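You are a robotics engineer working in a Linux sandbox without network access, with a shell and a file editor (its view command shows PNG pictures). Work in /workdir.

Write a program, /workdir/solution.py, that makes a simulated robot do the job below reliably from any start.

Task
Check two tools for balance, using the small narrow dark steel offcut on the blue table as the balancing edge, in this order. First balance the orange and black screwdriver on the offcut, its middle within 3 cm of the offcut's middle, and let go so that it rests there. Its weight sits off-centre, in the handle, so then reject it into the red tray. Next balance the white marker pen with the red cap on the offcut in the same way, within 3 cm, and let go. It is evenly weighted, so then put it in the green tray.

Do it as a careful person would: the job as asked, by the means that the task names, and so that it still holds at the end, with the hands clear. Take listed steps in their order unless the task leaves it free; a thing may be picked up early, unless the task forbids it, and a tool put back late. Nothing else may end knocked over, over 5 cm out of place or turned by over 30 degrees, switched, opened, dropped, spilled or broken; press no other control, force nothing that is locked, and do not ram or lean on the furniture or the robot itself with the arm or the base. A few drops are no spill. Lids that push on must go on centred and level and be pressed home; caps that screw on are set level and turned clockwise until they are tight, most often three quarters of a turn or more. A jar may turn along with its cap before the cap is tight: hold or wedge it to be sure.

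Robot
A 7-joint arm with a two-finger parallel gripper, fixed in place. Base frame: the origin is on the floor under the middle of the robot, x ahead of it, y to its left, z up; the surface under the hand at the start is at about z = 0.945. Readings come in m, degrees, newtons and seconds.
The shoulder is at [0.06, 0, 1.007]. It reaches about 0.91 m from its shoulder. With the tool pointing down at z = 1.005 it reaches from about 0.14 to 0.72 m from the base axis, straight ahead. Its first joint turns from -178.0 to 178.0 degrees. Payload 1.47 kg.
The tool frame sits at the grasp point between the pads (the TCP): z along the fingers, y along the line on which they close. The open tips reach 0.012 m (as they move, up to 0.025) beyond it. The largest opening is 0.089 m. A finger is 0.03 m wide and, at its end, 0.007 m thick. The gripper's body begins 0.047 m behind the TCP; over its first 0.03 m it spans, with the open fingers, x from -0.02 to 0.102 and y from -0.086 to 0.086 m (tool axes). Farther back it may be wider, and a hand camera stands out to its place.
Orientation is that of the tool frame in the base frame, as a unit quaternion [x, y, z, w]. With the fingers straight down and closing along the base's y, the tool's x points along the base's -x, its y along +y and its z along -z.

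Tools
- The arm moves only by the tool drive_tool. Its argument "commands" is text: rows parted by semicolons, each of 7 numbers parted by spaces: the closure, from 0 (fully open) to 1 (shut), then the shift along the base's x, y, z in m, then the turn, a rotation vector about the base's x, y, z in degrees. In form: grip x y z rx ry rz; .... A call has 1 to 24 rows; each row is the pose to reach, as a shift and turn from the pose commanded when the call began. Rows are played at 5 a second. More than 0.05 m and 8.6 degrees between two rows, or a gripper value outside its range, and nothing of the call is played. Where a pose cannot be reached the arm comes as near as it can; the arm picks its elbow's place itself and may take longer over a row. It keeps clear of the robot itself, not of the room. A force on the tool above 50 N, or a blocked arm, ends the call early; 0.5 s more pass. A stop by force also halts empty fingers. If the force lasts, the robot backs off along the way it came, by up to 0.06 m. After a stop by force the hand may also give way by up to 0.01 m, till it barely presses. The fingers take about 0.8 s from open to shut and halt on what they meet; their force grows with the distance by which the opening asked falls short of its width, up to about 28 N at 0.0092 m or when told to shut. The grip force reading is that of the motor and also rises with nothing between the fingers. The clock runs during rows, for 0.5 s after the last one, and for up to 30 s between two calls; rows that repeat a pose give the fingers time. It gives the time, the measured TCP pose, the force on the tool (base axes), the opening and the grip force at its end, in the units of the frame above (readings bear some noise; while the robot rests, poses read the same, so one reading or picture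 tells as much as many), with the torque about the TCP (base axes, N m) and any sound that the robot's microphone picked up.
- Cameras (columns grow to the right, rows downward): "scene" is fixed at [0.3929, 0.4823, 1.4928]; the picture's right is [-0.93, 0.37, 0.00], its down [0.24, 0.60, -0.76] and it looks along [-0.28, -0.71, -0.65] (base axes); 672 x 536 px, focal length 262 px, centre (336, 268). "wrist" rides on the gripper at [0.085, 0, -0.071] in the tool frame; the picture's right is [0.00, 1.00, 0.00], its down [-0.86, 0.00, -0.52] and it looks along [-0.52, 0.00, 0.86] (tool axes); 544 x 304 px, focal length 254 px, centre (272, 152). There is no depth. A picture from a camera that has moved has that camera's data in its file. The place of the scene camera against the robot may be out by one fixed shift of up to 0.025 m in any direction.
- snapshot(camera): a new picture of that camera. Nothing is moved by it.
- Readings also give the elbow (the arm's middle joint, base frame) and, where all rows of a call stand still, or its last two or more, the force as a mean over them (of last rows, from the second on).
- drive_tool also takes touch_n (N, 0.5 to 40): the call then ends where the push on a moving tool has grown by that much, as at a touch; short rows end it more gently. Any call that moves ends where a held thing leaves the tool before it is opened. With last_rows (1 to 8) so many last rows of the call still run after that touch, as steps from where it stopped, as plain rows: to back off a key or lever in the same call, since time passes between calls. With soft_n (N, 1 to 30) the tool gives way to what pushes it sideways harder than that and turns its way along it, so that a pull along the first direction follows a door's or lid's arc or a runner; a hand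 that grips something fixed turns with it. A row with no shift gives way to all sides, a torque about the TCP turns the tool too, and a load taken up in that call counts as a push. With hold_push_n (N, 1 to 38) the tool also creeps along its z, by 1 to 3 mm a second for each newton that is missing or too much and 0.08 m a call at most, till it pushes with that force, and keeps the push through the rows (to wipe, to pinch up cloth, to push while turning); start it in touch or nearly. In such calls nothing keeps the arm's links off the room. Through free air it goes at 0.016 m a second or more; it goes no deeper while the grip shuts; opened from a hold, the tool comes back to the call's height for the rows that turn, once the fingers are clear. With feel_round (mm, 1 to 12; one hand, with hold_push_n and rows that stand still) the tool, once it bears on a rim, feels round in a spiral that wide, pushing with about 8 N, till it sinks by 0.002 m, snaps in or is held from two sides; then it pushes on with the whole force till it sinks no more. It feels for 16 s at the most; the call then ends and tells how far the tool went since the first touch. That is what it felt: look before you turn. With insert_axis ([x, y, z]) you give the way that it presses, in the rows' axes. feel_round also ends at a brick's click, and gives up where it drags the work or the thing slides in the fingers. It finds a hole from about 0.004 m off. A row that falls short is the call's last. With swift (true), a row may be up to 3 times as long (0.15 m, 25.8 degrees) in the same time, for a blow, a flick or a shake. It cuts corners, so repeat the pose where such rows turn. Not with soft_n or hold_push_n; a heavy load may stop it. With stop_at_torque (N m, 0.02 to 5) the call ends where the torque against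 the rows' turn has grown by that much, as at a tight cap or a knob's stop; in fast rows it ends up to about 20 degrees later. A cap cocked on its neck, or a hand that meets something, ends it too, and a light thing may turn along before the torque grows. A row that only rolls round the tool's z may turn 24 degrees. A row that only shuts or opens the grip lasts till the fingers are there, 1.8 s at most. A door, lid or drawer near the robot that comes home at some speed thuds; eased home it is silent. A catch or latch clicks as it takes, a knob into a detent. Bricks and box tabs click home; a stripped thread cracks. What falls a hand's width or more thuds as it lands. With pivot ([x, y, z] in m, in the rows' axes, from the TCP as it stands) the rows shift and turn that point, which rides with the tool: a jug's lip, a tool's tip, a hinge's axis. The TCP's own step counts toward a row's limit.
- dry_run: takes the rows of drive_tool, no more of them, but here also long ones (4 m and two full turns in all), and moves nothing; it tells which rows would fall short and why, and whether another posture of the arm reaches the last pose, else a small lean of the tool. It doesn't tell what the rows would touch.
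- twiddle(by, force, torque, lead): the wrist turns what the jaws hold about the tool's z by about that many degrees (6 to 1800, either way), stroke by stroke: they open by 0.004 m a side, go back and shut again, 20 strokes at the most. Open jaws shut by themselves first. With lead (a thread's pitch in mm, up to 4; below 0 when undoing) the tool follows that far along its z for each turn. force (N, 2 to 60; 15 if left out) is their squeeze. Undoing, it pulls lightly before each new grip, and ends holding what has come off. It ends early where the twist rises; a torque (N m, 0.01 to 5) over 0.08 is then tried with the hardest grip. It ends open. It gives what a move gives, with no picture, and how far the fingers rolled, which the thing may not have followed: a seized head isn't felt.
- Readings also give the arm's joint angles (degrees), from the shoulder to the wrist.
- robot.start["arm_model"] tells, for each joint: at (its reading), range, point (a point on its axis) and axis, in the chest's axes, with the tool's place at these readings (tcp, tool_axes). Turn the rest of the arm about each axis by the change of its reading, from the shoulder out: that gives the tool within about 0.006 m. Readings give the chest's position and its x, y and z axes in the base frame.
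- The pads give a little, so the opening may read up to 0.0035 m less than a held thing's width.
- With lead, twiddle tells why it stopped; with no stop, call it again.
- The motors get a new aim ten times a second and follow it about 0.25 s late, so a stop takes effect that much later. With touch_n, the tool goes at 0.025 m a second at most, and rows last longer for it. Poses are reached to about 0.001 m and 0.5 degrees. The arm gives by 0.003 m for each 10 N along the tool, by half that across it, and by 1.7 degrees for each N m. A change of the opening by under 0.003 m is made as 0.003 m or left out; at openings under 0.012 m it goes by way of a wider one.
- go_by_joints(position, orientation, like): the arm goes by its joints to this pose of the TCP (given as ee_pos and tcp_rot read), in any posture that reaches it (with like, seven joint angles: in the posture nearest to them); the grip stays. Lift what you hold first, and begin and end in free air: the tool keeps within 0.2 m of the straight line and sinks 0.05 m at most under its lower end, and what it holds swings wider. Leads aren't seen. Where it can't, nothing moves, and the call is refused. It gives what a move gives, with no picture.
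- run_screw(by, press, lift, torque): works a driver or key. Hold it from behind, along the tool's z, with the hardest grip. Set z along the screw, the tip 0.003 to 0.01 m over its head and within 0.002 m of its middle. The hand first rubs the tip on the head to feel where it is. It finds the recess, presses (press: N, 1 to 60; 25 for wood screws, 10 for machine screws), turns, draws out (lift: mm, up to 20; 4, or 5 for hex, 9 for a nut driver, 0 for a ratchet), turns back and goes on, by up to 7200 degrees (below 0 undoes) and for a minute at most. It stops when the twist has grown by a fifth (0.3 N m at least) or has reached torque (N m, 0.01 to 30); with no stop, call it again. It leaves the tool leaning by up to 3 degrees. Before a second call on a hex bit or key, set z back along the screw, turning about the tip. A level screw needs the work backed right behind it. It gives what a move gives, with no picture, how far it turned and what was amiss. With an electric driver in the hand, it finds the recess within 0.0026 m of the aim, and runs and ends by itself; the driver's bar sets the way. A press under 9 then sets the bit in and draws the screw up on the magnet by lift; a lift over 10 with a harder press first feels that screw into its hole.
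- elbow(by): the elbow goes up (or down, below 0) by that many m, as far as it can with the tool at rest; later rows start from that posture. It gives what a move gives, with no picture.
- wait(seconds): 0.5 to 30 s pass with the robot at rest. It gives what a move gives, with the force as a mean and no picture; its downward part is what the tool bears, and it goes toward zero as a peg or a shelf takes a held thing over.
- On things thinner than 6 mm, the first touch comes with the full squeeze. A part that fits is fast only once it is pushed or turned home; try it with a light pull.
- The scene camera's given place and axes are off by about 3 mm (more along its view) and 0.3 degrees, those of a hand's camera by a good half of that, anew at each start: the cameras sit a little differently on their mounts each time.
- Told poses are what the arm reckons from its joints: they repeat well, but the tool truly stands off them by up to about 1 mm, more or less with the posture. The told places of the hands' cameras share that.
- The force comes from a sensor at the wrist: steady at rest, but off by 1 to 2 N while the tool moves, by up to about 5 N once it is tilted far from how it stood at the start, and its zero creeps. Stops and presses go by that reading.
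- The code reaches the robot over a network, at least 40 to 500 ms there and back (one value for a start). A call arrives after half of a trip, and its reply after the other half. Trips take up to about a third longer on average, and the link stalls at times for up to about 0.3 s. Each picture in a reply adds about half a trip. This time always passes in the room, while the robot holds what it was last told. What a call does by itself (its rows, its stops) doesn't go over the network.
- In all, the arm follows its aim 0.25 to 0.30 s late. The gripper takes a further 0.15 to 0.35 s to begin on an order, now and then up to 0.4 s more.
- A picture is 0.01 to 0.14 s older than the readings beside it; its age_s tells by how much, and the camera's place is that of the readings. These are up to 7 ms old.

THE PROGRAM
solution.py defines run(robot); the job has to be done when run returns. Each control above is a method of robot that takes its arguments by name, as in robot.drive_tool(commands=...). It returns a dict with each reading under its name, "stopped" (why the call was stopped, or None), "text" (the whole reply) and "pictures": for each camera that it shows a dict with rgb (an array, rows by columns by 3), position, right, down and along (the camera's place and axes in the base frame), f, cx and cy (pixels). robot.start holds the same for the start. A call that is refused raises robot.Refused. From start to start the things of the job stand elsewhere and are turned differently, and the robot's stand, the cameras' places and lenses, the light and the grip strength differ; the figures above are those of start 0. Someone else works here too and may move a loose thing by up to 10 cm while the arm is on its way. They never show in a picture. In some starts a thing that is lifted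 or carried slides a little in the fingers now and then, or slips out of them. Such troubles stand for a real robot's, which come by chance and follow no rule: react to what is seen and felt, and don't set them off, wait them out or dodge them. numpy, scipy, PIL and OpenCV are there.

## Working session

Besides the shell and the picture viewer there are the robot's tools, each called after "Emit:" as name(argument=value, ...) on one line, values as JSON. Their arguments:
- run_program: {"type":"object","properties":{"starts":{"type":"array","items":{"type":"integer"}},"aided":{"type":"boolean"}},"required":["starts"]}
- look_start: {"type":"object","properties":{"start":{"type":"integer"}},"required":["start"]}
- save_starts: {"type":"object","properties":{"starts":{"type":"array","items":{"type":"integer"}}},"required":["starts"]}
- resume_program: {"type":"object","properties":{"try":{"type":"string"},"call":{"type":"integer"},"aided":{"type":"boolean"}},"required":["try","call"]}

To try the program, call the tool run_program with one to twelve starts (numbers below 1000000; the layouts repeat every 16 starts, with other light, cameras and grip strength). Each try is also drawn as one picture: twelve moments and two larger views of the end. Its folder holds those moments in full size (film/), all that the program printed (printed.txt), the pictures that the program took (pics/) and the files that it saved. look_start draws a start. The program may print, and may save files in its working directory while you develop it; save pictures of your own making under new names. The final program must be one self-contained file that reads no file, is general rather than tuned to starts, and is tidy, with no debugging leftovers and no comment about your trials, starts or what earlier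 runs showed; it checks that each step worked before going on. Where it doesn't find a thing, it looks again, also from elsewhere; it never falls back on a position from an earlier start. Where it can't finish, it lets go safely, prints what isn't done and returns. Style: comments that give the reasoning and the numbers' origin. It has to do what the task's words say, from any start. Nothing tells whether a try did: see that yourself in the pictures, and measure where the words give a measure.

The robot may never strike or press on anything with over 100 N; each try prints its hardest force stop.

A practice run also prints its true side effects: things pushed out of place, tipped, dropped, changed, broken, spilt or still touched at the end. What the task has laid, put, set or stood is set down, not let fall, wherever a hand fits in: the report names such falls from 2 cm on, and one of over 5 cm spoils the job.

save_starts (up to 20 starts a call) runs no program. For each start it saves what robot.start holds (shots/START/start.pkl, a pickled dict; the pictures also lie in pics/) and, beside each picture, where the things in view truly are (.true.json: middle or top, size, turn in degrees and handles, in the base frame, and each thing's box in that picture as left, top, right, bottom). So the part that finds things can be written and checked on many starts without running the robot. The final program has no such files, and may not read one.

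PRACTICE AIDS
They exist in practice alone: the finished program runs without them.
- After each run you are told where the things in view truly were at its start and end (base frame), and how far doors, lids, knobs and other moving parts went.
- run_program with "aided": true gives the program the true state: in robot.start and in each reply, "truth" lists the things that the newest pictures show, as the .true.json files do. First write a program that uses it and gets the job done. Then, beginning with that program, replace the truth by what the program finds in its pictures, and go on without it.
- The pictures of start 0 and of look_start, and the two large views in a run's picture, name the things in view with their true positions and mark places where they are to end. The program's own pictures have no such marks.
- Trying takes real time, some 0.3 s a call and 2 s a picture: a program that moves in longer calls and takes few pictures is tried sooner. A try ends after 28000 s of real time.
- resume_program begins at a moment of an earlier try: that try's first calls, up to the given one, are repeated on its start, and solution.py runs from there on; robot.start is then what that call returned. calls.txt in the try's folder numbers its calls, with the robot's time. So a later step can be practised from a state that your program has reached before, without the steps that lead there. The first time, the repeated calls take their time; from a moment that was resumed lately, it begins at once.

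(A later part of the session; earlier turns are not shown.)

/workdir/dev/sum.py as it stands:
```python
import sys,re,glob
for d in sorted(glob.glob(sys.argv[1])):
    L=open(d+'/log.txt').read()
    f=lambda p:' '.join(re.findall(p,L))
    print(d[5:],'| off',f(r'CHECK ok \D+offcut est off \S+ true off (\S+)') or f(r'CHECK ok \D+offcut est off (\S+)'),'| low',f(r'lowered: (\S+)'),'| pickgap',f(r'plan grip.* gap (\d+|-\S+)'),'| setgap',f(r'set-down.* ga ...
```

Emit:
run_program(starts=[51,54,55,58,59,61,64,65,68,71,74,75], aided=false)

```text
start 51: the program ran to its end; ended at 452 s after 260 calls; force stops 0; side effects: marker pen was let fall 5 cm into its place; picture: runs/018_start51/film.png
truly, at the start (base frame, m): cross screwdriver middle [0.584, -0.151, 0.96], turned -135.0 degrees; steel offcut middle [0.636, 0.027, 0.95], turned -7.0 degrees; red scrap tray middle [0.269, -0.339, 0.975], turned -135.0 degrees; marker pen middle [0.466, -0.101, 0.954], turned -135.0 degrees; green finished work tray middle [0.504, -0.585, 0.965], turned -107.0 degrees; flange nut middle [0.634, -0.322, 0.99], turned -135.0 degrees
truly, at the end (base frame, m): cross screwdriver middle [0.266, -0.341, 0.964], turned 175.0 degrees; steel offcut middle [0.636, 0.027, 0.95], turned -7.0 degrees; red scrap tray middle [0.269, -0.339, 0.975], turned -135.0 degrees; marker pen middle [0.503, -0.585, 0.957], turned 123.0 degrees; green finished work tray middle [0.504, -0.585, 0.965], turned -107.0 degrees; flange nut middle [0.704, -0.393, 0.99], turned -135.0 degrees
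screwdriver to red tray: the screwdriver slipped out of the fingers
screwdriver to red tray: the screwdriver slipped out of the fingers
marker pen to offcut: the marker pen has moved
marker pen to green tray: the marker pen slipped out of the fingers

start 54: the program ran to its end; ended at 321 s after 191 calls; force stops 0; side effects: none; picture: runs/018_start54/film.png
truly, at the start (base frame, m): cross screwdriver middle [0.656, 0.243, 0.96], turned -135.0 degrees; steel offcut middle [0.44, -0.123, 0.95], turned 102.0 degrees; red scrap tray middle [0.265, -0.25, 0.975], turned 51.0 degrees; marker pen middle [0.7, 0.05, 0.954], turned -135.0 degrees; green finished work tray middle [0.506, -0.522, 0.965], turned 129.0 degrees; flange nut middle [0.598, -0.287, 0.99], turned -135.0 degrees; clamp bar middle [0.731, -0.154, 0.978], turned -135.0 degrees; steel coupon middle [0.74, -0.163, 0.971], turned -135.0 degrees
truly, at the end (base frame, m): cross screwdriver middle [0.268, -0.248, 0.957], turned 102.0 degrees; steel offcut middle [0.44, -0.123, 0.95], turned 102.0 degrees; red scrap tray middle [0.265, -0.25, 0.975], turned 51.0 degrees; marker pen middle [0.487, -0.495, 0.958], turned 139.0 degrees; green finished work tray middle [0.506, -0.522, 0.965], turned 129.0 degrees; flange nut middle [0.598, -0.287, 0.99], turned -135.0 degrees; flange nut middle [0.669, -0.358, 0.99], turned -135.0 degrees; clamp bar middle [0.731, -0.154, 0.978], turned -135.0 degrees; steel coupon middle [0.74, -0.163, 0.971], turned -135.0 degrees; steel clamping fixture middle [0.767, -0.189, 0.976], turned -135.0 degrees; steel coupon middle [0.793, -0.216, 0.971], turned -135.0 degrees; clamp bar middle [0.802, -0.225, 0.978], turned -135.0 degrees
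truly, parts that move: cover glass drawer slides from 0 (shut) to 82 (open) mm: -0 at the start, -0 to -0 on the way, -0 at the end
screwdriver to offcut: the screwdriver slipped out of the fingers

start 55: the program ran to its end; ended at 291 s after 191 calls; force stops 0; side effects: none; picture: runs/018_start55/film.png
truly, at the start (base frame, m): cross screwdriver middle [0.655, 0.061, 0.96], turned -135.0 degrees; steel offcut middle [0.477, -0.137, 0.95], turned 18.0 degrees; red scrap tray middle [0.325, -0.361, 0.975], turned -150.0 degrees; marker pen middle [0.616, -0.104, 0.954], turned -135.0 degrees; green finished work tray middle [0.592, -0.596, 0.965], turned 124.0 degrees; flange nut middle [0.669, -0.287, 0.99], turned -135.0 degrees; flange nut middle [0.74, -0.358, 0.99], turned -135.0 degrees; clamp bar middle [0.802, -0.154, 0.978], turned -135.0 degrees; steel coupon middle [0.811, -0.163, 0.971], turned -135.0 degrees
truly, at the end (base frame, m): cross screwdriver middle [0.324, -0.361, 0.964], turned 160.0 degrees; steel offcut middle [0.477, -0.137, 0.95], turned 17.0 degrees; red scrap tray middle [0.325, -0.361, 0.975], turned -150.0 degrees; marker pen middle [0.574, -0.571, 0.958], turned 133.0 degrees; green finished work tray middle [0.592, -0.596, 0.965], turned 124.0 degrees; flange nut middle [0.669, -0.287, 0.99], turned -135.0 degrees; flange nut middle [0.74, -0.358, 0.99], turned -135.0 degrees
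screwdriver to offcut: the screwdriver has moved

start 58: the program ran to its end; ended at 328 s after 173 calls; force stops 0; side effects: none; picture: runs/018_start58/film.png
truly, at the start (base frame, m): cross screwdriver middle [0.513, -0.143, 0.96], turned -135.0 degrees; steel offcut middle [0.373, -0.417, 0.95], turned -133.0 degrees; red scrap tray middle [0.258, -0.329, 0.975], turned -135.0 degrees; marker pen middle [0.631, 0.045, 0.954], turned -135.0 degrees; green finished work tray middle [0.477, -0.643, 0.965], turned -134.0 degrees; flange nut middle [0.563, -0.393, 0.99], turned -135.0 degrees
truly, at the end (base frame, m): cross screwdriver middle [0.25, -0.335, 0.964], turned 34.0 degrees; steel offcut middle [0.373, -0.417, 0.95], turned -133.0 degrees; red scrap tray middle [0.258, -0.329, 0.975], turned -135.0 degrees; marker pen middle [0.476, -0.637, 0.958], turned 136.0 degrees; green finished work tray middle [0.477, -0.643, 0.965], turned -134.0 degrees; flange nut middle [0.563, -0.393, 0.99], turned -135.0 degrees; clamp bar middle [0.696, -0.26, 0.978], turned -135.0 degrees; steel clamping fixture middle [0.731, -0.295, 0.976], turned -135.0 degrees; steel coupon middle [0.758, -0.322, 0.971], turned -135.0 degrees; clamp bar middle [0.767, -0.331, 0.978], turned -135.0 degrees

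start 59: the program ran to its end; ended at 288 s after 171 calls; force stops 0; side effects: none; picture: runs/018_start59/film.png
truly, at the start (base frame, m): cross screwdriver middle [0.638, 0.072, 0.96], turned -135.0 degrees; steel offcut middle [0.522, -0.103, 0.95], turned 75.0 degrees; red scrap tray middle [0.269, -0.339, 0.975], turned -135.0 degrees; marker pen middle [0.529, 0.026, 0.954], turned -135.0 degrees; green finished work tray middle [0.448, -0.558, 0.965], turned 51.0 degrees; flange nut middle [0.634, -0.322, 0.99], turned -135.0 degrees; clamp bar middle [0.767, -0.189, 0.978], turned -135.0 degrees; steel coupon middle [0.775, -0.198, 0.971], turned -135.0 degrees; flange nut middle [0.704, -0.393, 0.99], turned -135.0 degrees; steel clamping fixture middle [0.802, -0.225, 0.976], turned -135.0 degrees
truly, at the end (base frame, m): cross screwdriver middle [0.267, -0.339, 0.964], turned 175.0 degrees; steel offcut middle [0.522, -0.103, 0.95], turned 75.0 degrees; red scrap tray middle [0.269, -0.339, 0.975], turned -135.0 degrees; marker pen middle [0.447, -0.558, 0.958], turned 121.0 degrees; green finished work tray middle [0.448, -0.558, 0.965], turned 51.0 degrees; flange nut middle [0.634, -0.322, 0.99], turned -135.0 degrees; flange nut middle [0.704, -0.393, 0.99], turned -135.0 degrees

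start 61: the program ran to its end; ended at 323 s after 187 calls; force stops 0; side effects: none; picture: runs/018_start61/film.png
truly, at the start (base frame, m): cross screwdriver middle [0.825, 0.089, 0.96], turned -135.0 degrees; steel offcut middle [0.552, -0.143, 0.95], turned -137.0 degrees; red scrap tray middle [0.289, -0.303, 0.975], turned -52.0 degrees; marker pen middle [0.56, 0.013, 0.954], turned -135.0 degrees; green finished work tray middle [0.467, -0.563, 0.965], turned -39.0 degrees
truly, at the end (base frame, m): cross screwdriver middle [0.285, -0.301, 0.964], turned 138.0 degrees; steel offcut middle [0.552, -0.143, 0.95], turned -137.0 degrees; red scrap tray middle [0.289, -0.303, 0.975], turned -52.0 degrees; marker pen middle [0.455, -0.553, 0.958], turned 132.0 degrees; green finished work tray middle [0.467, -0.563, 0.965], turned -39.0 degrees; flange nut middle [0.634, -0.322, 0.99], turned -135.0 degrees; flange nut middle [0.704, -0.393, 0.99], turned -135.0 degrees
truly, parts that move: cover glass drawer slides from 0 (shut) to 82 (open) mm: -0 at the start, -0 to -0 on the way, -0 at the end
marker pen to offcut: the marker pen has moved

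start 64: the program ran to its end; ended at 277 s after 171 calls; force stops 0; side effects: none; picture: runs/018_start64/film.png
truly, at the start (base frame, m): cross screwdriver middle [0.479, -0.154, 0.96], turned -135.0 degrees; steel offcut middle [0.453, 0.006, 0.95], turned -2.0 degrees; red scrap tray middle [0.246, -0.338, 0.975], turned 29.0 degrees; marker pen middle [0.658, 0.189, 0.954], turned -135.0 degrees; green finished work tray middle [0.497, -0.578, 0.965], turned -92.0 degrees; flange nut middle [0.598, -0.287, 0.99], turned -135.0 degrees
truly, at the end (base frame, m): cross screwdriver middle [0.245, -0.338, 0.964], turned 160.0 degrees; steel offcut middle [0.453, 0.006, 0.95], turned -2.0 degrees; red scrap tray middle [0.246, -0.338, 0.975], turned 29.0 degrees; marker pen middle [0.496, -0.58, 0.958], turned -52.0 degrees; green finished work tray middle [0.497, -0.578, 0.965], turned -92.0 degrees; flange nut middle [0.598, -0.287, 0.99], turned -135.0 degrees; flange nut middle [0.669, -0.358, 0.99], turned -135.0 degrees; clamp bar middle [0.731, -0.154, 0.978], turned -135.0 degrees; steel coupon middle [0.74, -0.163, 0.971], turned -135.0 degrees; steel clamping fixture middle [0.767, -0.19, 0.976], turned -135.0 degrees

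start 65: the program ran to its end; ended at 285 s after 191 calls; force stops 0; side effects: none; picture: runs/018_start65/film.png
truly, at the start (base frame, m): cross screwdriver middle [0.706, 0.095, 0.96], turned -135.0 degrees; steel offcut middle [0.388, -0.078, 0.95], turned 100.0 degrees; red scrap tray middle [0.214, -0.302, 0.975], turned 33.0 degrees; marker pen middle [0.625, 0.116, 0.954], turned -135.0 degrees; green finished work tray middle [0.451, -0.492, 0.965], turned -39.0 degrees; flange nut middle [0.598, -0.287, 0.99], turned -135.0 degrees; flange nut middle [0.669, -0.358, 0.99], turned -135.0 degrees
truly, at the end (base frame, m): cross screwdriver middle [0.211, -0.302, 0.964], turned 161.0 degrees; steel offcut middle [0.387, -0.078, 0.95], turned 100.0 degrees; red scrap tray middle [0.214, -0.302, 0.975], turned 33.0 degrees; marker pen middle [0.446, -0.49, 0.958], turned 140.0 degrees; green finished work tray middle [0.451, -0.492, 0.965], turned -39.0 degrees; flange nut middle [0.598, -0.287, 0.99], turned -135.0 degrees; clamp bar middle [0.731, -0.154, 0.978], turned -135.0 degrees; steel coupon middle [0.74, -0.163, 0.971], turned -135.0 degrees; steel clamping fixture middle [0.767, -0.189, 0.976], turned -135.0 degrees; steel coupon middle [0.793, -0.216, 0.971], turned -135.0 degrees; clamp bar middle [0.802, -0.225, 0.978], turned -135.0 degrees
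screwdriver to offcut: the screwdriver slipped out of the fingers

start 68: the program ran to its end; ended at 297 s after 171 calls; force stops 0; side effects: none; picture: runs/018_start68/film.png
truly, at the start (base frame, m): cross screwdriver middle [0.725, 0.211, 0.96], turned -135.0 degrees; steel offcut middle [0.461, -0.018, 0.95], turned 95.0 degrees; red scrap tray middle [0.243, -0.328, 0.975], turned -49.0 degrees; marker pen middle [0.658, -0.08, 0.954], turned -135.0 degrees; green finished work tray middle [0.565, -0.604, 0.965], turned 153.0 degrees; flange nut middle [0.634, -0.322, 0.99], turned -135.0 degrees
truly, at the end (base frame, m): cross screwdriver middle [0.243, -0.326, 0.964], turned 141.0 degrees; steel offcut middle [0.461, -0.018, 0.95], turned 95.0 degrees; red scrap tray middle [0.243, -0.328, 0.975], turned -49.0 degrees; marker pen middle [0.539, -0.589, 0.958], turned 134.0 degrees; green finished work tray middle [0.565, -0.604, 0.965], turned 153.0 degrees; flange nut middle [0.634, -0.322, 0.99], turned -135.0 degrees; flange nut middle [0.704, -0.393, 0.99], turned -135.0 degrees; clamp bar middle [0.767, -0.189, 0.978], turned -135.0 degrees; steel clamping fixture middle [0.802, -0.225, 0.976], turned -135.0 degrees
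truly, parts that move: cover glass drawer slides from 0 (shut) to 82 (open) mm: -0 at the start, -0 to -0 on the way, -0 at the end

start 71: the program ran to its end; ended at 657 s after 323 calls; force stops 0; side effects: marker pen was let fall 4 cm into its place; picture: runs/018_start71/film.png
truly, at the start (base frame, m): cross screwdriver middle [0.655, 0.061, 0.96], turned -135.0 degrees; steel offcut middle [0.477, -0.137, 0.95], turned 18.0 degrees; red scrap tray middle [0.325, -0.361, 0.975], turned -150.0 degrees; marker pen middle [0.616, -0.104, 0.954], turned -135.0 degrees; green finished work tray middle [0.592, -0.596, 0.965], turned 124.0 degrees
truly, at the end (base frame, m): cross screwdriver middle [0.314, -0.367, 0.96], turned 165.0 degrees; steel offcut middle [0.477, -0.137, 0.95], turned 18.0 degrees; red scrap tray middle [0.325, -0.361, 0.975], turned -150.0 degrees; marker pen middle [0.57, -0.571, 0.958], turned 134.0 degrees; green finished work tray middle [0.592, -0.596, 0.965], turned 124.0 degrees; flange nut middle [0.669, -0.287, 0.99], turned -135.0 degrees; clamp bar middle [0.802, -0.154, 0.978], turned -135.0 degrees
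screwdriver to offcut: the screwdriver slipped out of the fingers
marker pen to green tray: the marker pen slipped out of the fingers
marker pen to green tray: the marker pen slipped out of the fingers

start 74: the program ran to its end; ended at 400 s after 202 calls; force stops 0; side effects: none; picture: runs/018_start74/film.png
truly, at the start (base frame, m): cross screwdriver middle [0.513, -0.143, 0.96], turned -135.0 degrees; steel offcut middle [0.373, -0.417, 0.95], turned -133.0 degrees; red scrap tray middle [0.258, -0.329, 0.975], turned -135.0 degrees; marker pen middle [0.631, 0.045, 0.954], turned -135.0 degrees; green finished work tray middle [0.477, -0.643, 0.965], turned -134.0 degrees
truly, at the end (base frame, m): cross screwdriver middle [0.252, -0.333, 0.964], turned 34.0 degrees; steel offcut middle [0.373, -0.417, 0.95], turned -133.0 degrees; red scrap tray middle [0.256, -0.328, 0.975], turned -135.0 degrees; marker pen middle [0.478, -0.642, 0.958], turned 127.0 degrees; green finished work tray middle [0.477, -0.643, 0.965], turned -134.0 degrees; flange nut middle [0.563, -0.393, 0.99], turned -135.0 degrees; clamp bar middle [0.696, -0.26, 0.978], turned -135.0 degrees; steel clamping fixture middle [0.731, -0.295, 0.976], turned -135.0 degrees; clamp bar middle [0.767, -0.331, 0.978], turned -135.0 degrees
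screwdriver to offcut: the screwdriver has moved

start 75: the program ran to its end; ended at 390 s after 249 calls; force stops 0; side effects: none; picture: runs/018_start75/film.png
truly, at the start (base frame, m): cross screwdriver middle [0.638, 0.072, 0.96], turned -135.0 degrees; steel offcut middle [0.522, -0.103, 0.95], turned 75.0 degrees; red scrap tray middle [0.269, -0.339, 0.975], turned -135.0 degrees; marker pen middle [0.529, 0.025, 0.954], turned -135.0 degrees; green finished work tray middle [0.448, -0.558, 0.965], turned 51.0 degrees
truly, at the end (base frame, m): cross screwdriver middle [0.27, -0.337, 0.964], turned -85.0 degrees; steel offcut middle [0.522, -0.103, 0.95], turned 75.0 degrees; red scrap tray middle [0.269, -0.339, 0.975], turned -135.0 degrees; marker pen middle [0.447, -0.557, 0.959], turned 130.0 degrees; green finished work tray middle [0.448, -0.558, 0.965], turned 51.0 degrees; flange nut middle [0.634, -0.322, 0.99], turned -135.0 degrees
screwdriver to offcut: the screwdriver slipped out of the fingers
screwdriver to red tray: the screwdriver slipped out of the fingers
marker pen to offcut: the marker pen has moved
marker pen to offcut: the marker pen slipped out of the fingers
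```

```bash
cd /workdir; ls; ls runs | tail -30; cat dev/brief.sh; python3 dev/sum.py 'runs/018_*'
```

```text
dev
pics
runs
shots
solution.py
start0
013_start40
013_start41
013_start44
013_start46
013_start49
013_start50
014_start11
014_start19
014_start20
015_start16
015_start2
015_start20
016_start16
016_start2
016_start20
017_start20
017_start36
017_start9
018_start51
018_start54
018_start55
018_start58
018_start59
018_start61
018_start64
018_start65
018_start68
018_start71
018_start74
018_start75
#!/bin/bash
# brief view of logs
for d in "$@"; do echo "##### $d"; grep -e plan -e set-down -e lowered -e SETBACK -e CHECK -e 'TRUTH' -e picked -e Error -e 'end,' -e False $d/log.txt | sed -e 's/ q \[.*//' -e 's/(0\.[0-9]* *-*0\.[0-9]* [01]\.[0-9]* /(/' | cut -c1-125; done
018_start51 | off 10.9 1.8 | low -0.1 0.8 -0.6 -0.8 | pickgap 8 77 54 68 97 100 70 47 | setgap 45 24 80 48 47 | grips 0.022 -0.015 -0.047 -0.015 0.000 0.000 0.000 0.000 | F  |  
018_start54 | off 12.3 2.6 | low 0.9 0.5 -0.5 1.0 | pickgap 108 84 19 11 21 | setgap 18 24 11 28 | grips -0.015 -0.015 -0.015 0.000 0.000 | F  |  
018_start55 | off 11.1 1.8 | low -0.6 -0.2 -0.5 0.3 | pickgap 79 12 61 12 52 | setgap 16 24 43 28 | grips -0.015 -0.015 -0.015 0.000 0.000 | F  |  
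018_start58 | off 7.5 2.1 | low 0.1 0.5 0.4 -0.3 | pickgap 54 5 86 4 | setgap 6 27 7 23 | grips -0.047 -0.047 0.000 0.000 | F  |  
018_start59 | off 13.0 1.4 | low 0.5 -0.2 -0.9 0.7 | pickgap 33 38 53 84 | setgap 37 24 52 39 | grips -0.015 -0.015 0.000 0.000 | F  |  
018_start61 | off 12.0 1.3 | low 0.9 0.7 0.2 -1.0 | pickgap 10 24 81 133 30 | setgap 21 34 12 49 | grips 0.022 -0.015 0.000 0.000 0.000 | F  |  
018_start64 | off 11.1 1.0 | low 1.0 0.2 -0.4 0.4 | pickgap 22 130 115 150 | setgap 131 24 131 44 | grips -0.015 -0.015 0.000 0.000 | F  |  
018_start65 | off 13.1 0.8 | low -0.6 0.7 -0.1 0.6 | pickgap 23 20 58 89 65 | setgap 54 24 67 52 | grips -0.015 -0.015 -0.015 0.000 0.000 | F  |  
018_start68 | off 12.9 2.2 | low 0.2 0.0 -0.1 0.4 | pickgap 128 131 4 150 | setgap 127 34 136 30 | grips -0.015 -0.015 0.000 0.000 | F  |  
018_start71 | off 8.4 1.9 | low 1.1 1.0 0.3 3.9 | pickgap 84 80 62 14 56 23 27 | setgap 11 24 45 28 | grips -0.015 -0.015 -0.015 0.000 0.000 0.000 0.000 | F green green green green green green green green green green green |  
018_start74 | off 7.9 4.2 | low 1.0 1.1 2.7 0.5 | pickgap 53 7 5 85 6 | setgap 3 2 27 9 36 | grips -0.047 0.022 -0.047 0.000 0.000 | F  |  
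018_start75 | off 12.6 1.9 | low 5.2 0.9 -1.0 3.0 | pickgap 33 66 38 27 54 118 34 85 | setgap 31 24 53 38 | grips -0.015 -0.047 -0.015 -0.047 0.000 0.000 0.000 0.000 | F  |  
```

```bash
cd /workdir; cat dev/part1.py
```

```text
"""Check a screwdriver and a marker pen for balance on a steel offcut, then sort them into trays.

Each of the four steps is one transfer: find the tool and its target, choose a grip that suits
both places, pick, carry, set down by touch, let go, and look whether the tool lies as it should.
A step that did not work is begun again from wherever the tool then lies.

Things are found by fitting their known shapes to colour edges in the pictures. The scene camera
may be 25 mm out, so it only tells where to look; all that is touched is measured by the wrist
camera. Lengths are in m and angles in rad, in the base frame unless said otherwise. A pose, of a
thing or of the hand, is (x, y, z, yaw, pitch): its middle (the TCP) and the way of its long axis.
"""
import contextlib
import copy
import itertools
from collections import namedtuple

import cv2
import numpy as np
from scipy.spatial.transform import Rotation

DEG = np.pi / 180
UP = np.array([0.0, 0.0, 1.0])
TABLE_Z = 0.945                          # from the robot's description
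SHOULDER = np.array([0.06, 0.0, 1.007])  # likewise
WORK_RADIUS = 1.0                        # the arm's 0.91 m and half a tool: no use looking farther


class Setback(Exception):
    """This attempt at a step cannot go on; the message tells why."""


class Slip(Setback):
    """The held tool has left the fingers."""


def ramp(value, low, high):
    return np.clip((value - low) / (high - low), 0.0, 1.0)


def wrap(angle):
    return (angle + np.pi) % (2 * np.pi) - np.pi


def unit(v):
    return v / (np.linalg.norm(v, axis=-1, keepdims=True) + 1e-12)


def direction(yaw, pitch=0.0):
    flat = np.cos(pitch)
    return np.stack(np.broadcast_arrays(flat * np.cos(yaw), flat * np.sin(yaw), np.sin(pitch)), -1)


def turn(axis, angle):
    """Rotation matrix, or a stack of them for an array of angles."""
    return Rotation.from_rotvec(np.multiply.outer(angle, axis)).as_matrix()


def disc(cells):
    return cv2.getStructuringElement(cv2.MORPH_ELLIPSE, (cells, cells))


def apart(a, b):
    """Level distance between points or poses."""
    return np.linalg.norm(a[..., :2] - b[..., :2], axis=-1)


def raised(pose, by):
    return pose + np.array([0.0, 0.0, by, 0.0, 0.0])


def prism_distance(level, above):
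    """Distance from an upright body (below zero within), from that to its outline and its top."""
    return np.hypot(np.maximum(level, 0), np.maximum(above, 0)) + np.minimum(np.maximum(level, above), 0)


# ---------------------------------------------------------------------------------------------
# The hand's shape, in the tool frame, and the arm's reach
# ---------------------------------------------------------------------------------------------

FULL_OPENING = 0.0887
FINGER_HALF_WIDTH = 0.016
CAMERA_AT = np.array([0.085, 0.0, -0.071])
CAMERA_LEAN = 31 * DEG  # between the camera's view and the fingers
MAX_STRETCH = 0.622     # the arm is straight at 0.633
MAX_TWIST = 135 * DEG   # the last joint turns 175 degrees, and the elbow's swing takes up the rest
# (distance from the tip, thickness outward of the pad), measured by touch against a fixed edge.
FINGER_OUTLINE = np.array([(0.0, 0.0075), (0.005, 0.0075), (0.006, 0.015), (0.040, 0.015),
                           (0.060, 0.034), (0.070, 0.050), (0.082, 0.051)])


def tip_reach(opening):
    """How far the tips stand beyond the TCP: the fingers swing on links. Measured by touch."""
    return np.interp(opening, [0.0, 0.018, 0.027, 0.036, 0.044, 0.053, 0.071, FULL_OPENING],
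                     [0.0243, 0.0249, 0.0247, 0.0241, 0.0231, 0.0219, 0.018, 0.0116])


def finger_slices(opening, heights):
    """Corners of both fingers' cross sections at these distances from the tips: (2, n, 4, 3)."""
    thickness = np.interp(heights, *FINGER_OUTLINE.T)
    return np.array([[[(x, side * (opening / 2 + y), tip_reach(opening) - h)
                       for x in (-FINGER_HALF_WIDTH, FINGER_HALF_WIDTH) for y in (0.0, t)]
                      for h, t in zip(heights, thickness)] for side in (-1, 1)])


def hand_points(opening):
    """Points on those faces of the hand that can meet something on the table."""
    slices = finger_slices(opening, np.union1d(FINGER_OUTLINE[:, 0], [0.015, 0.025, 0.05]))
    outer = np.linspace(slices[:, :, 1], slices[:, :, 3], 5).reshape(-1, 3)
    # The lower edges of the housing behind the fingers and of the camera, measured by touch.
    body = [(x, y, z) for x, z in ((-0.056, -0.082), (-0.056, -0.12), (0.11, -0.066))
            for y in np.linspace(-0.045, 0.045, 5)]
    return np.vstack([slices[:, 0].reshape(-1, 3), outer, body])


def hand_axes(pose):
    """The tool frame for a pose of the hand. Its long axis is x, toward the camera's side, so a
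    pitch lifts the camera and points the fingers ahead. The fingers always close level."""
    x = direction(pose[..., 3], pose[..., 4])
    y = direction(pose[..., 3] - np.pi / 2)
    return np.stack([x, y, np.cross(x, y)], -1)


def azimuth(pose):
    return np.arctan2(pose[..., 1] - SHOULDER[1], pose[..., 0] - SHOULDER[0])


def twist(pose):
    """The hand's yaw against the arm's direction, which is about what the last joint turns."""
    return wrap(pose[..., 3] - azimuth(pose))


def stretch(pose):
    """How far the wrist is from the shoulder. By the arm's model it lies 0.247 m behind the TCP
    and 0.076 m off the fingers' line, on whichever side the arm likes."""
    z = hand_axes(pose)[..., 2]
    to_shoulder = SHOULDER - pose[..., :3] + 0.247 * z
    along = (to_shoulder * z).sum(-1)
    return np.hypot(along, np.linalg.norm(to_shoulder - along[..., None] * z, axis=-1) - 0.076)


# ---------------------------------------------------------------------------------------------
# Pictures
# ---------------------------------------------------------------------------------------------

BLUE, NOT_BLUE, GREY, WHITE, ORANGE, RED, GREEN = range(7)


def colour_maps(rgb):
    """For each colour, how well each pixel fits it (0 to 1).

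    The ramps lie in the gaps between the things' colours as sampled under varied light. Shares of
    the pixel's own brightness, or of the table's, stand in for the unknown exposure.
    """
    r, g, b = cv2.GaussianBlur(rgb.astype(np.float32), (0, 0), 0.6).transpose(2, 0, 1)
    top = np.maximum(np.maximum(r, g), b) + 1.0
    least = np.minimum(np.minimum(r, g), b)
    table = (b - r > 0.5 * top) & (g > 0.5 * top) & (top > 110)
    level = np.median(b[table]) if table.sum() > 2000 else 225.0
    red_green, green_blue = (r - g) / top, (g - b) / top
    blue = ramp((b - r) / level, 0.17, 0.47) * ramp(-green_blue, 0.05, 0.15)
    yellowish = ramp(green_blue, 0.07, 0.13)
    white = ramp(least / level, 0.55, 0.80) * ramp(least / top, 0.6, 0.8)
    orange = (yellowish * ramp(-green_blue, -0.55, -0.40) * ramp((r - b) / top, 0.15, 0.27)
              * ramp(top / level, 0.40, 0.60))
    red = ramp(red_green, 0.15, 0.35) * (1 - yellowish) * ramp(top, 35, 65)
    green = ramp(-red_green, 0.10, 0.22) * ramp(green_blue, -0.15, 0.0) * ramp(top, 20, 40)
    bright = ramp(top / level, 0.85, 1.05)
    grey = np.clip(1 - blue - np.maximum.reduce([bright, orange, red, green]), 0, 1)
    maps = [blue, 1 - blue, grey, white, orange, red, green]
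    return np.stack([cv2.GaussianBlur(m.astype(np.float32), (0, 0), 0.9) for m in maps])


class View:
    """One picture as colour maps. What is hidden or outside the picture reads as NaN."""

    def __init__(self, picture):
        self.eye = np.array(picture["position"], float)
        self.axes = np.array([picture[k] for k in ("right", "down", "along")], float)
        self.focal = picture["f"]
        # The maps get a rim of one pixel, and a pixel's own middle lies half a pixel in.
        self.centre = np.array([picture["cx"], picture["cy"]]) + 0.5
        self.maps = np.pad(colour_maps(np.asarray(picture["rgb"])), ((0, 0), (1, 1), (1, 1)),
                           constant_values=np.nan)

    def pixels(self, points):
        local = (points - self.eye) @ self.axes.T
        return self.centre + self.focal * local[..., :2] / np.maximum(local[..., 2:], 1e-3)

    def sample(self, points, colour):
        """The colour's map (one colour, or one a column) at an (n, m, 3) array of points."""
        _, rows, columns = self.maps.shape
        at = self.pixels(points)
        x = np.clip(at[..., 0], 0, columns - 1).astype(np.float32)
        y = (np.clip(at[..., 1], 0, rows - 1) + rows * colour).astype(np.float32)
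        return cv2.remap(self.maps.reshape(-1, columns), x, y, cv2.INTER_LINEAR,
                         borderMode=cv2.BORDER_REPLICATE)

    def without(self, pieces, margin=3):
        """This view with convex bodies (arrays of corners) and a margin in pixels blanked out."""
        mask = np.zeros(self.maps.shape[1:], np.uint8)
        for corners in pieces:
            if ((corners - self.eye) @ self.axes[2]).min() > 0.01:
                hull = cv2.convexHull(np.round(self.pixels(corners)).astype(np.int32))
                cv2.fillConvexPoly(mask, hull, 1)
        other = copy.copy(self)
        other.maps = np.where(cv2.dilate(mask, disc(2 * margin + 1)) > 0, np.float32("nan"), self.maps)
        return other


def level_grid(centre, radius, spacing, z):
    """A square of level points; rows run along y and columns along x."""
    steps = np.arange(-radius, radius + spacing / 2, spacing)
    x, y = np.meshgrid(centre[0] + steps, centre[1] + steps)
    return np.stack([x, y, np.full_like(x, z)], -1)


# ---------------------------------------------------------------------------------------------
# The things. Each gives its colour edges as seen from an eye: points, outward directions, colours.
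# ---------------------------------------------------------------------------------------------

# The place along the axis, the tool's width there, how far the tips go below the axis, dislike.
Grip = namedtuple("Grip", "at width sink cost")


class Tool:
    """A tool that is round about its axis. Places on the axis count from its middle."""

    blur = 0.005    # how far off a first guess may be; about half the thinner tool's radius
    yaws = np.arange(0, 360, 10) * DEG

    def __init__(self, name, profile, bands, key, rest, grips, bearing):
        self.name, self.grips, self.bearing = name, grips, bearing
        self.balance_at = np.mean(bearing)
        self.profile = np.array(profile)
        self.key_colour, self.key_at = key
        self.rest_height, self.rest_pitch = rest
        # Rows of: place on the axis, angle round it from the side facing the eye, outward
        # direction along the axis (0 on the outline, where it is across), colour inside.
        rows = []
        for start, end, colour, count, borders in bands:
            for s in np.linspace(start, end, 2 * count + 1)[1::2]:
                rows += [(s, side * 90 * DEG, 0, colour) for side in (-1, 1)]
            for sign in borders:
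                rows += [(end if sign > 0 else start, a * DEG, sign, colour) for a in (-45, -15, 15, 45)]
        self.at, self.round, self.outward, colours = np.array(rows).T
        self.colours = colours.astype(int)
        self.depths = np.where(self.outward == 0, self.radius(self.at), 0.005)

    def radius(self, s):
        return np.interp(s, *self.profile.T)

    def resting(self, x, y, yaw, surface=TABLE_Z):
        return np.stack(np.broadcast_arrays(x, y, surface + self.rest_height, yaw, self.rest_pitch), -1)

    def edges(self, poses, eye):
        axis = direction(poses[:, 3], poses[:, 4])[:, None]
        middle = poses[:, None, :3]
        side = unit(np.cross(axis, eye - middle))
        radial = np.cos(self.round)[:, None] * np.cross(side, axis) + np.sin(self.round)[:, None] * side
        points = middle + self.at[:, None] * axis + self.radius(self.at)[:, None] * radial
        return points, np.where(self.outward[:, None] == 0, radial, self.outward[:, None] * axis)

    def pieces(self, pose):
        """Convex bodies that together cover it."""
        axis = direction(pose[3], pose[4])
        ring = turn(axis, np.arange(12) * 30 * DEG) @ direction(pose[3] + np.pi / 2)
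        rings = [pose[:3] + s * axis + (r + 0.001) * ring for s, r in self.profile]
        return [np.vstack(pair) for pair in zip(rings, rings[1:])]

    def distance(self, pose, points):
        axis = direction(pose[3], pose[4])
        s = np.clip((points - pose[:3]) @ axis, *self.profile[[0, -1], 0])
        return np.linalg.norm(points - pose[:3] - s[..., None] * axis, axis=-1) - self.radius(s)


class Box:
    """The offcut or a tray: upright sides, flat on the table."""

    yaws = np.arange(0, 180, 10) * DEG
    key_at = 0.0

    def __init__(self, name, size, colour, blur, floor):
        self.name, self.key_colour, self.blur = name, colour, blur
        self.half = np.array(size) / 2
        self.rest_height = self.half[2]
        self.top = TABLE_Z + size[2]
        self.surface = TABLE_Z + floor  # where a tool comes to lie on or in it
        length, width, _ = self.half
        rows = [(t * length, s * width, 0, s) for s in (-1, 1) for t in np.linspace(-0.85, 0.85, 12)]
        rows += [(s * length, t * width, s, 0) for s in (-1, 1)
                 for t in np.linspace(-0.7, 0.7, max(4, round(12 * width / length)))]
        self.outline, self.normals = np.hsplit(np.array(rows), 2)
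        self.colours = np.full(len(rows), colour)
        self.depths = np.full(len(rows), width)

    def resting(self, x, y, yaw, surface=TABLE_Z):
        return np.stack(np.broadcast_arrays(x, y, surface + self.rest_height, yaw, 0.0), -1)

    def edges(self, poses, eye):
        plane = np.stack([direction(poses[:, 3]), direction(poses[:, 3] + np.pi / 2)], 1)
        points, outward = poses[:, None, :3] + self.outline @ plane, self.normals @ plane
        # A side that faces the eye shows its lower edge against the table, any other its upper.
        facing = ((eye - points) * outward).sum(-1) > 0
        points[..., 2] += np.where(facing, -self.half[2], self.half[2])
        return points, outward

    def pieces(self, pose):
        corners = np.array(list(itertools.product((-1, 1), repeat=3))) * self.half
        return [pose[:3] + corners @ turn(UP, pose[3]).T]

    def outside(self, pose, points):
        """Level distance of points from its outline, below zero within it."""
        beyond = np.abs((points - pose[:3]) @ turn(UP, pose[3]))[..., :2] - self.half[:2]
        return np.linalg.norm(np.maximum(beyond, 0), axis=-1) + np.minimum(beyond.max(-1), 0)


# Profiles (place, radius) and bands (from, to, colour, outline points, sharp ends) are measured in
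# rectified close-ups. "bearing" is the stretch of the axis that must be over the offcut.
SCREWDRIVER = Tool(
    "screwdriver",
    profile=[(-0.102, 0.006), (-0.099, 0.012), (-0.092, 0.0162), (-0.06, 0.016), (-0.045, 0.0153),
             (-0.024, 0.0122), (-0.01, 0.013), (-0.004, 0.0115), (0.0, 0.0026), (0.102, 0.0026)],
    bands=[(-0.096, -0.0845, ORANGE, 4, [1]), (-0.0845, -0.0245, GREY, 7, [-1, 1]),
           (-0.0245, -0.004, ORANGE, 5, [-1]), (0.01, 0.098, NOT_BLUE, 4, [])],
    key=(ORANGE, -0.013), rest=(0.0128, -3 * DEG),
    # At the waist the pads straddle its weight, so it cannot swing if they slip. The barrel is
    # next best; the shaft lets the fingers into gaps that are 11 mm narrower a side.
    grips=[Grip(-0.015, 0.028, 0.010, 0.0), Grip(-0.047, 0.0335, 0.011, 1.0),
           Grip(0.022, 0.006, 0.007, 3.0)],
    # It stands on its collar (-0.009), and its weight acts less than 0.03 m behind its middle.
    bearing=(-0.030, -0.007))
MARKER = Tool(
    "marker pen",
    profile=[(-0.0675, 0.0083), (-0.059, 0.0088), (0.019, 0.0088), (0.064, 0.0092), (0.0675, 0.007)],
    bands=[(-0.0675, -0.059, RED, 2, [1]), (-0.059, 0.019, WHITE, 10, [-1, 1]),
           (0.0215, 0.064, RED, 6, [-1])],
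    key=(WHITE, -0.02), rest=(0.0088, 0.0),
    # Only in the middle: held anywhere else, a slip would let it swing upright.
    grips=[Grip(0.0, 0.018, 0.006, 0.0)],
    bearing=(-0.004, 0.004))
OFFCUT = Box("offcut", (0.086, 0.030, 0.010), GREY, blur=0.006, floor=0.010)
RED_TRAY = Box("red tray", (0.28, 0.22, 0.06), RED, blur=0.02, floor=0.004)
GREEN_TRAY = Box("green tray", (0.26, 0.22, 0.04), GREEN, blur=0.02, floor=0.004)
TOOLS = (SCREWDRIVER, MARKER)
TRAYS = (RED_TRAY, GREEN_TRAY)
TRAY_WALL = 0.004
# Each is blanked out before the next is sought: the screwdriver's grip looks like the offcut.
THINGS = (*TOOLS, *TRAYS, OFFCUT)


# ---------------------------------------------------------------------------------------------
# Fitting things to pictures
# ---------------------------------------------------------------------------------------------

# quality: mean contrast (1 at best) of the edges in sight; seen: the share of edges in sight.
Fit = namedtuple("Fit", "pose quality seen")
ON_THE_SURFACE = np.array([1, 1, 0, 1, 0])  # frees x, y and yaw, and keeps z and pitch
ANY_WAY = np.ones(5)


def merit(fit):
    return fit.quality * fit.seen


def probe(thing, poses, view, blur=0.0):
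    """The thing's colours just inside and just outside its edges, two pixels or more from them."""
    points, outward = thing.edges(poses, view.eye)
    sight = points - view.eye
    distance = np.linalg.norm(sight, axis=-1, keepdims=True)
    slant = np.sqrt(np.maximum(1 - ((sight * outward).sum(-1, keepdims=True) / distance) ** 2, 0.1))
    step = np.maximum(blur, 2 * distance / view.focal / slant)
    return (view.sample(points - np.minimum(step, thing.depths[:, None]) * outward, thing.colours),
            view.sample(points + step * outward, thing.colours))


def contrast(thing, poses, views, blur=0.0):
    """For each pose, the mean of inside less outside, and the share of edges in sight."""
    differences = np.hstack([np.subtract(*probe(thing, poses, view, blur)) for view in views])
    return np.nan_to_num(differences).mean(1), np.isfinite(differences).mean(1)


def shows_all_colours(thing, pose, views):
    """A bright strip of steel has the marker's white edges, but not its red cap."""
    inside = np.array([probe(thing, pose[None], view)[0][0] for view in views])
    parts = [inside[:, thing.colours == colour] for colour in set(thing.colours) - {NOT_BLUE}]
    return all(np.nansum(part) > 0.35 * max(np.isfinite(part).sum(), 4) for part in parts)


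def stands_free(pose, views):
    """The fixture's dark side has the offcut's edges, but table along only one of its flanks."""
    flanks = np.array([[(x, y, 0) for x in np.linspace(-0.035, 0.035, 8)] for y in (-0.025, 0.025)])
    blue = np.hstack([view.sample(pose[:3] + flanks @ turn(UP, pose[3]).T, BLUE) for view in views])
    return (blue > 0.5).sum(1).min() >= 4


def refine(thing, views, pose, free=ON_THE_SURFACE, scale=1.0):
    """Climb to the best pose nearby by the cross-entropy method. A faint pull toward the given
    pose holds whatever the pictures leave open, such as the length of a tray seen in part."""
    spread = scale * free * np.array([thing.blur] * 3 + [5 * DEG, 4 * DEG])
    draws = np.random.default_rng(0).standard_normal((16, 160, 5))
    mean, covariance = np.zeros(5), np.eye(5)
    for k, draw in enumerate(draws):
        steps = mean + draw @ np.linalg.cholesky(covariance + 1e-6 * np.eye(5)).T
        score, _ = contrast(thing, pose + steps * spread, views, thing.blur * 0.65 ** k)
        best = steps[np.argsort(0.004 * ((steps * free) ** 2).sum(1) - score)[:24]]
        covariance = 0.25 * covariance + 0.75 * (best - mean).T @ (best - mean) / len(best)
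        mean = best.mean(0)
    pose = pose + mean * spread
    score, seen = contrast(thing, pose[None], views)
    return Fit(pose, score[0] / max(seen[0], 1e-6), seen[0])


def guesses(thing, view, centre, radius, count):
    """The best few distinct rough poses in one view, tried wherever the key colour shows."""
    grid = level_grid(centre, radius, thing.blur, TABLE_Z + thing.rest_height)
    wanted = view.sample(grid, thing.key_colour) > 0.5
    wanted &= np.linalg.norm(grid[..., :2], axis=-1) < WORK_RADIUS
    if thing is OFFCUT:  # grey is everywhere, so ask for table round it (75 mm square) as well
        wanted &= cv2.blur(np.nan_to_num(view.sample(grid, BLUE)), (13, 13)) > 0.25
    if not wanted.any():
        return []
    middles = grid[wanted][:, None] - thing.key_at * direction(thing.yaws)
    poses = thing.resting(middles[..., 0], middles[..., 1], thing.yaws).reshape(-1, 5)
    scores = np.concatenate([contrast(thing, part, [view], thing.blur)[0]
                             for part in np.array_split(poses, len(poses) // 4000 + 1)])
    found = []
    while len(found) < count and scores.max() > 0.1:
        found.append(poses[scores.argmax()])
        scores[np.linalg.norm(poses[:, :2] - found[-1][:2], axis=1) < 6 * thing.blur] = 0
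    return found


def search(thing, views, centre=(0.0, 0.0), radius=WORK_RADIUS):
    """Fits of the thing within a square, the best first. With two views a tool's height and
    slope are found too, since it may lie on the offcut, in a tray or on the fixture."""
    fits = []
    for view in views:
        for pose in guesses(thing, view, centre, radius, 3):
            if isinstance(thing, Tool) and len(views) > 1:
                sight = (view.eye - pose[:3]) / (view.eye[2] - pose[2])
                higher = pose + np.outer(np.arange(0, 0.06, 0.005), [*sight, 0, 0])
                pose = higher[contrast(thing, higher, views, thing.blur)[0].argmax()]
                fits.append(refine(thing, views, pose, ANY_WAY))
            else:
                fits.append(refine(thing, views, pose))
    return sorted((fit for fit in fits if shows_all_colours(thing, fit.pose, views)), key=merit, reverse=True)
```

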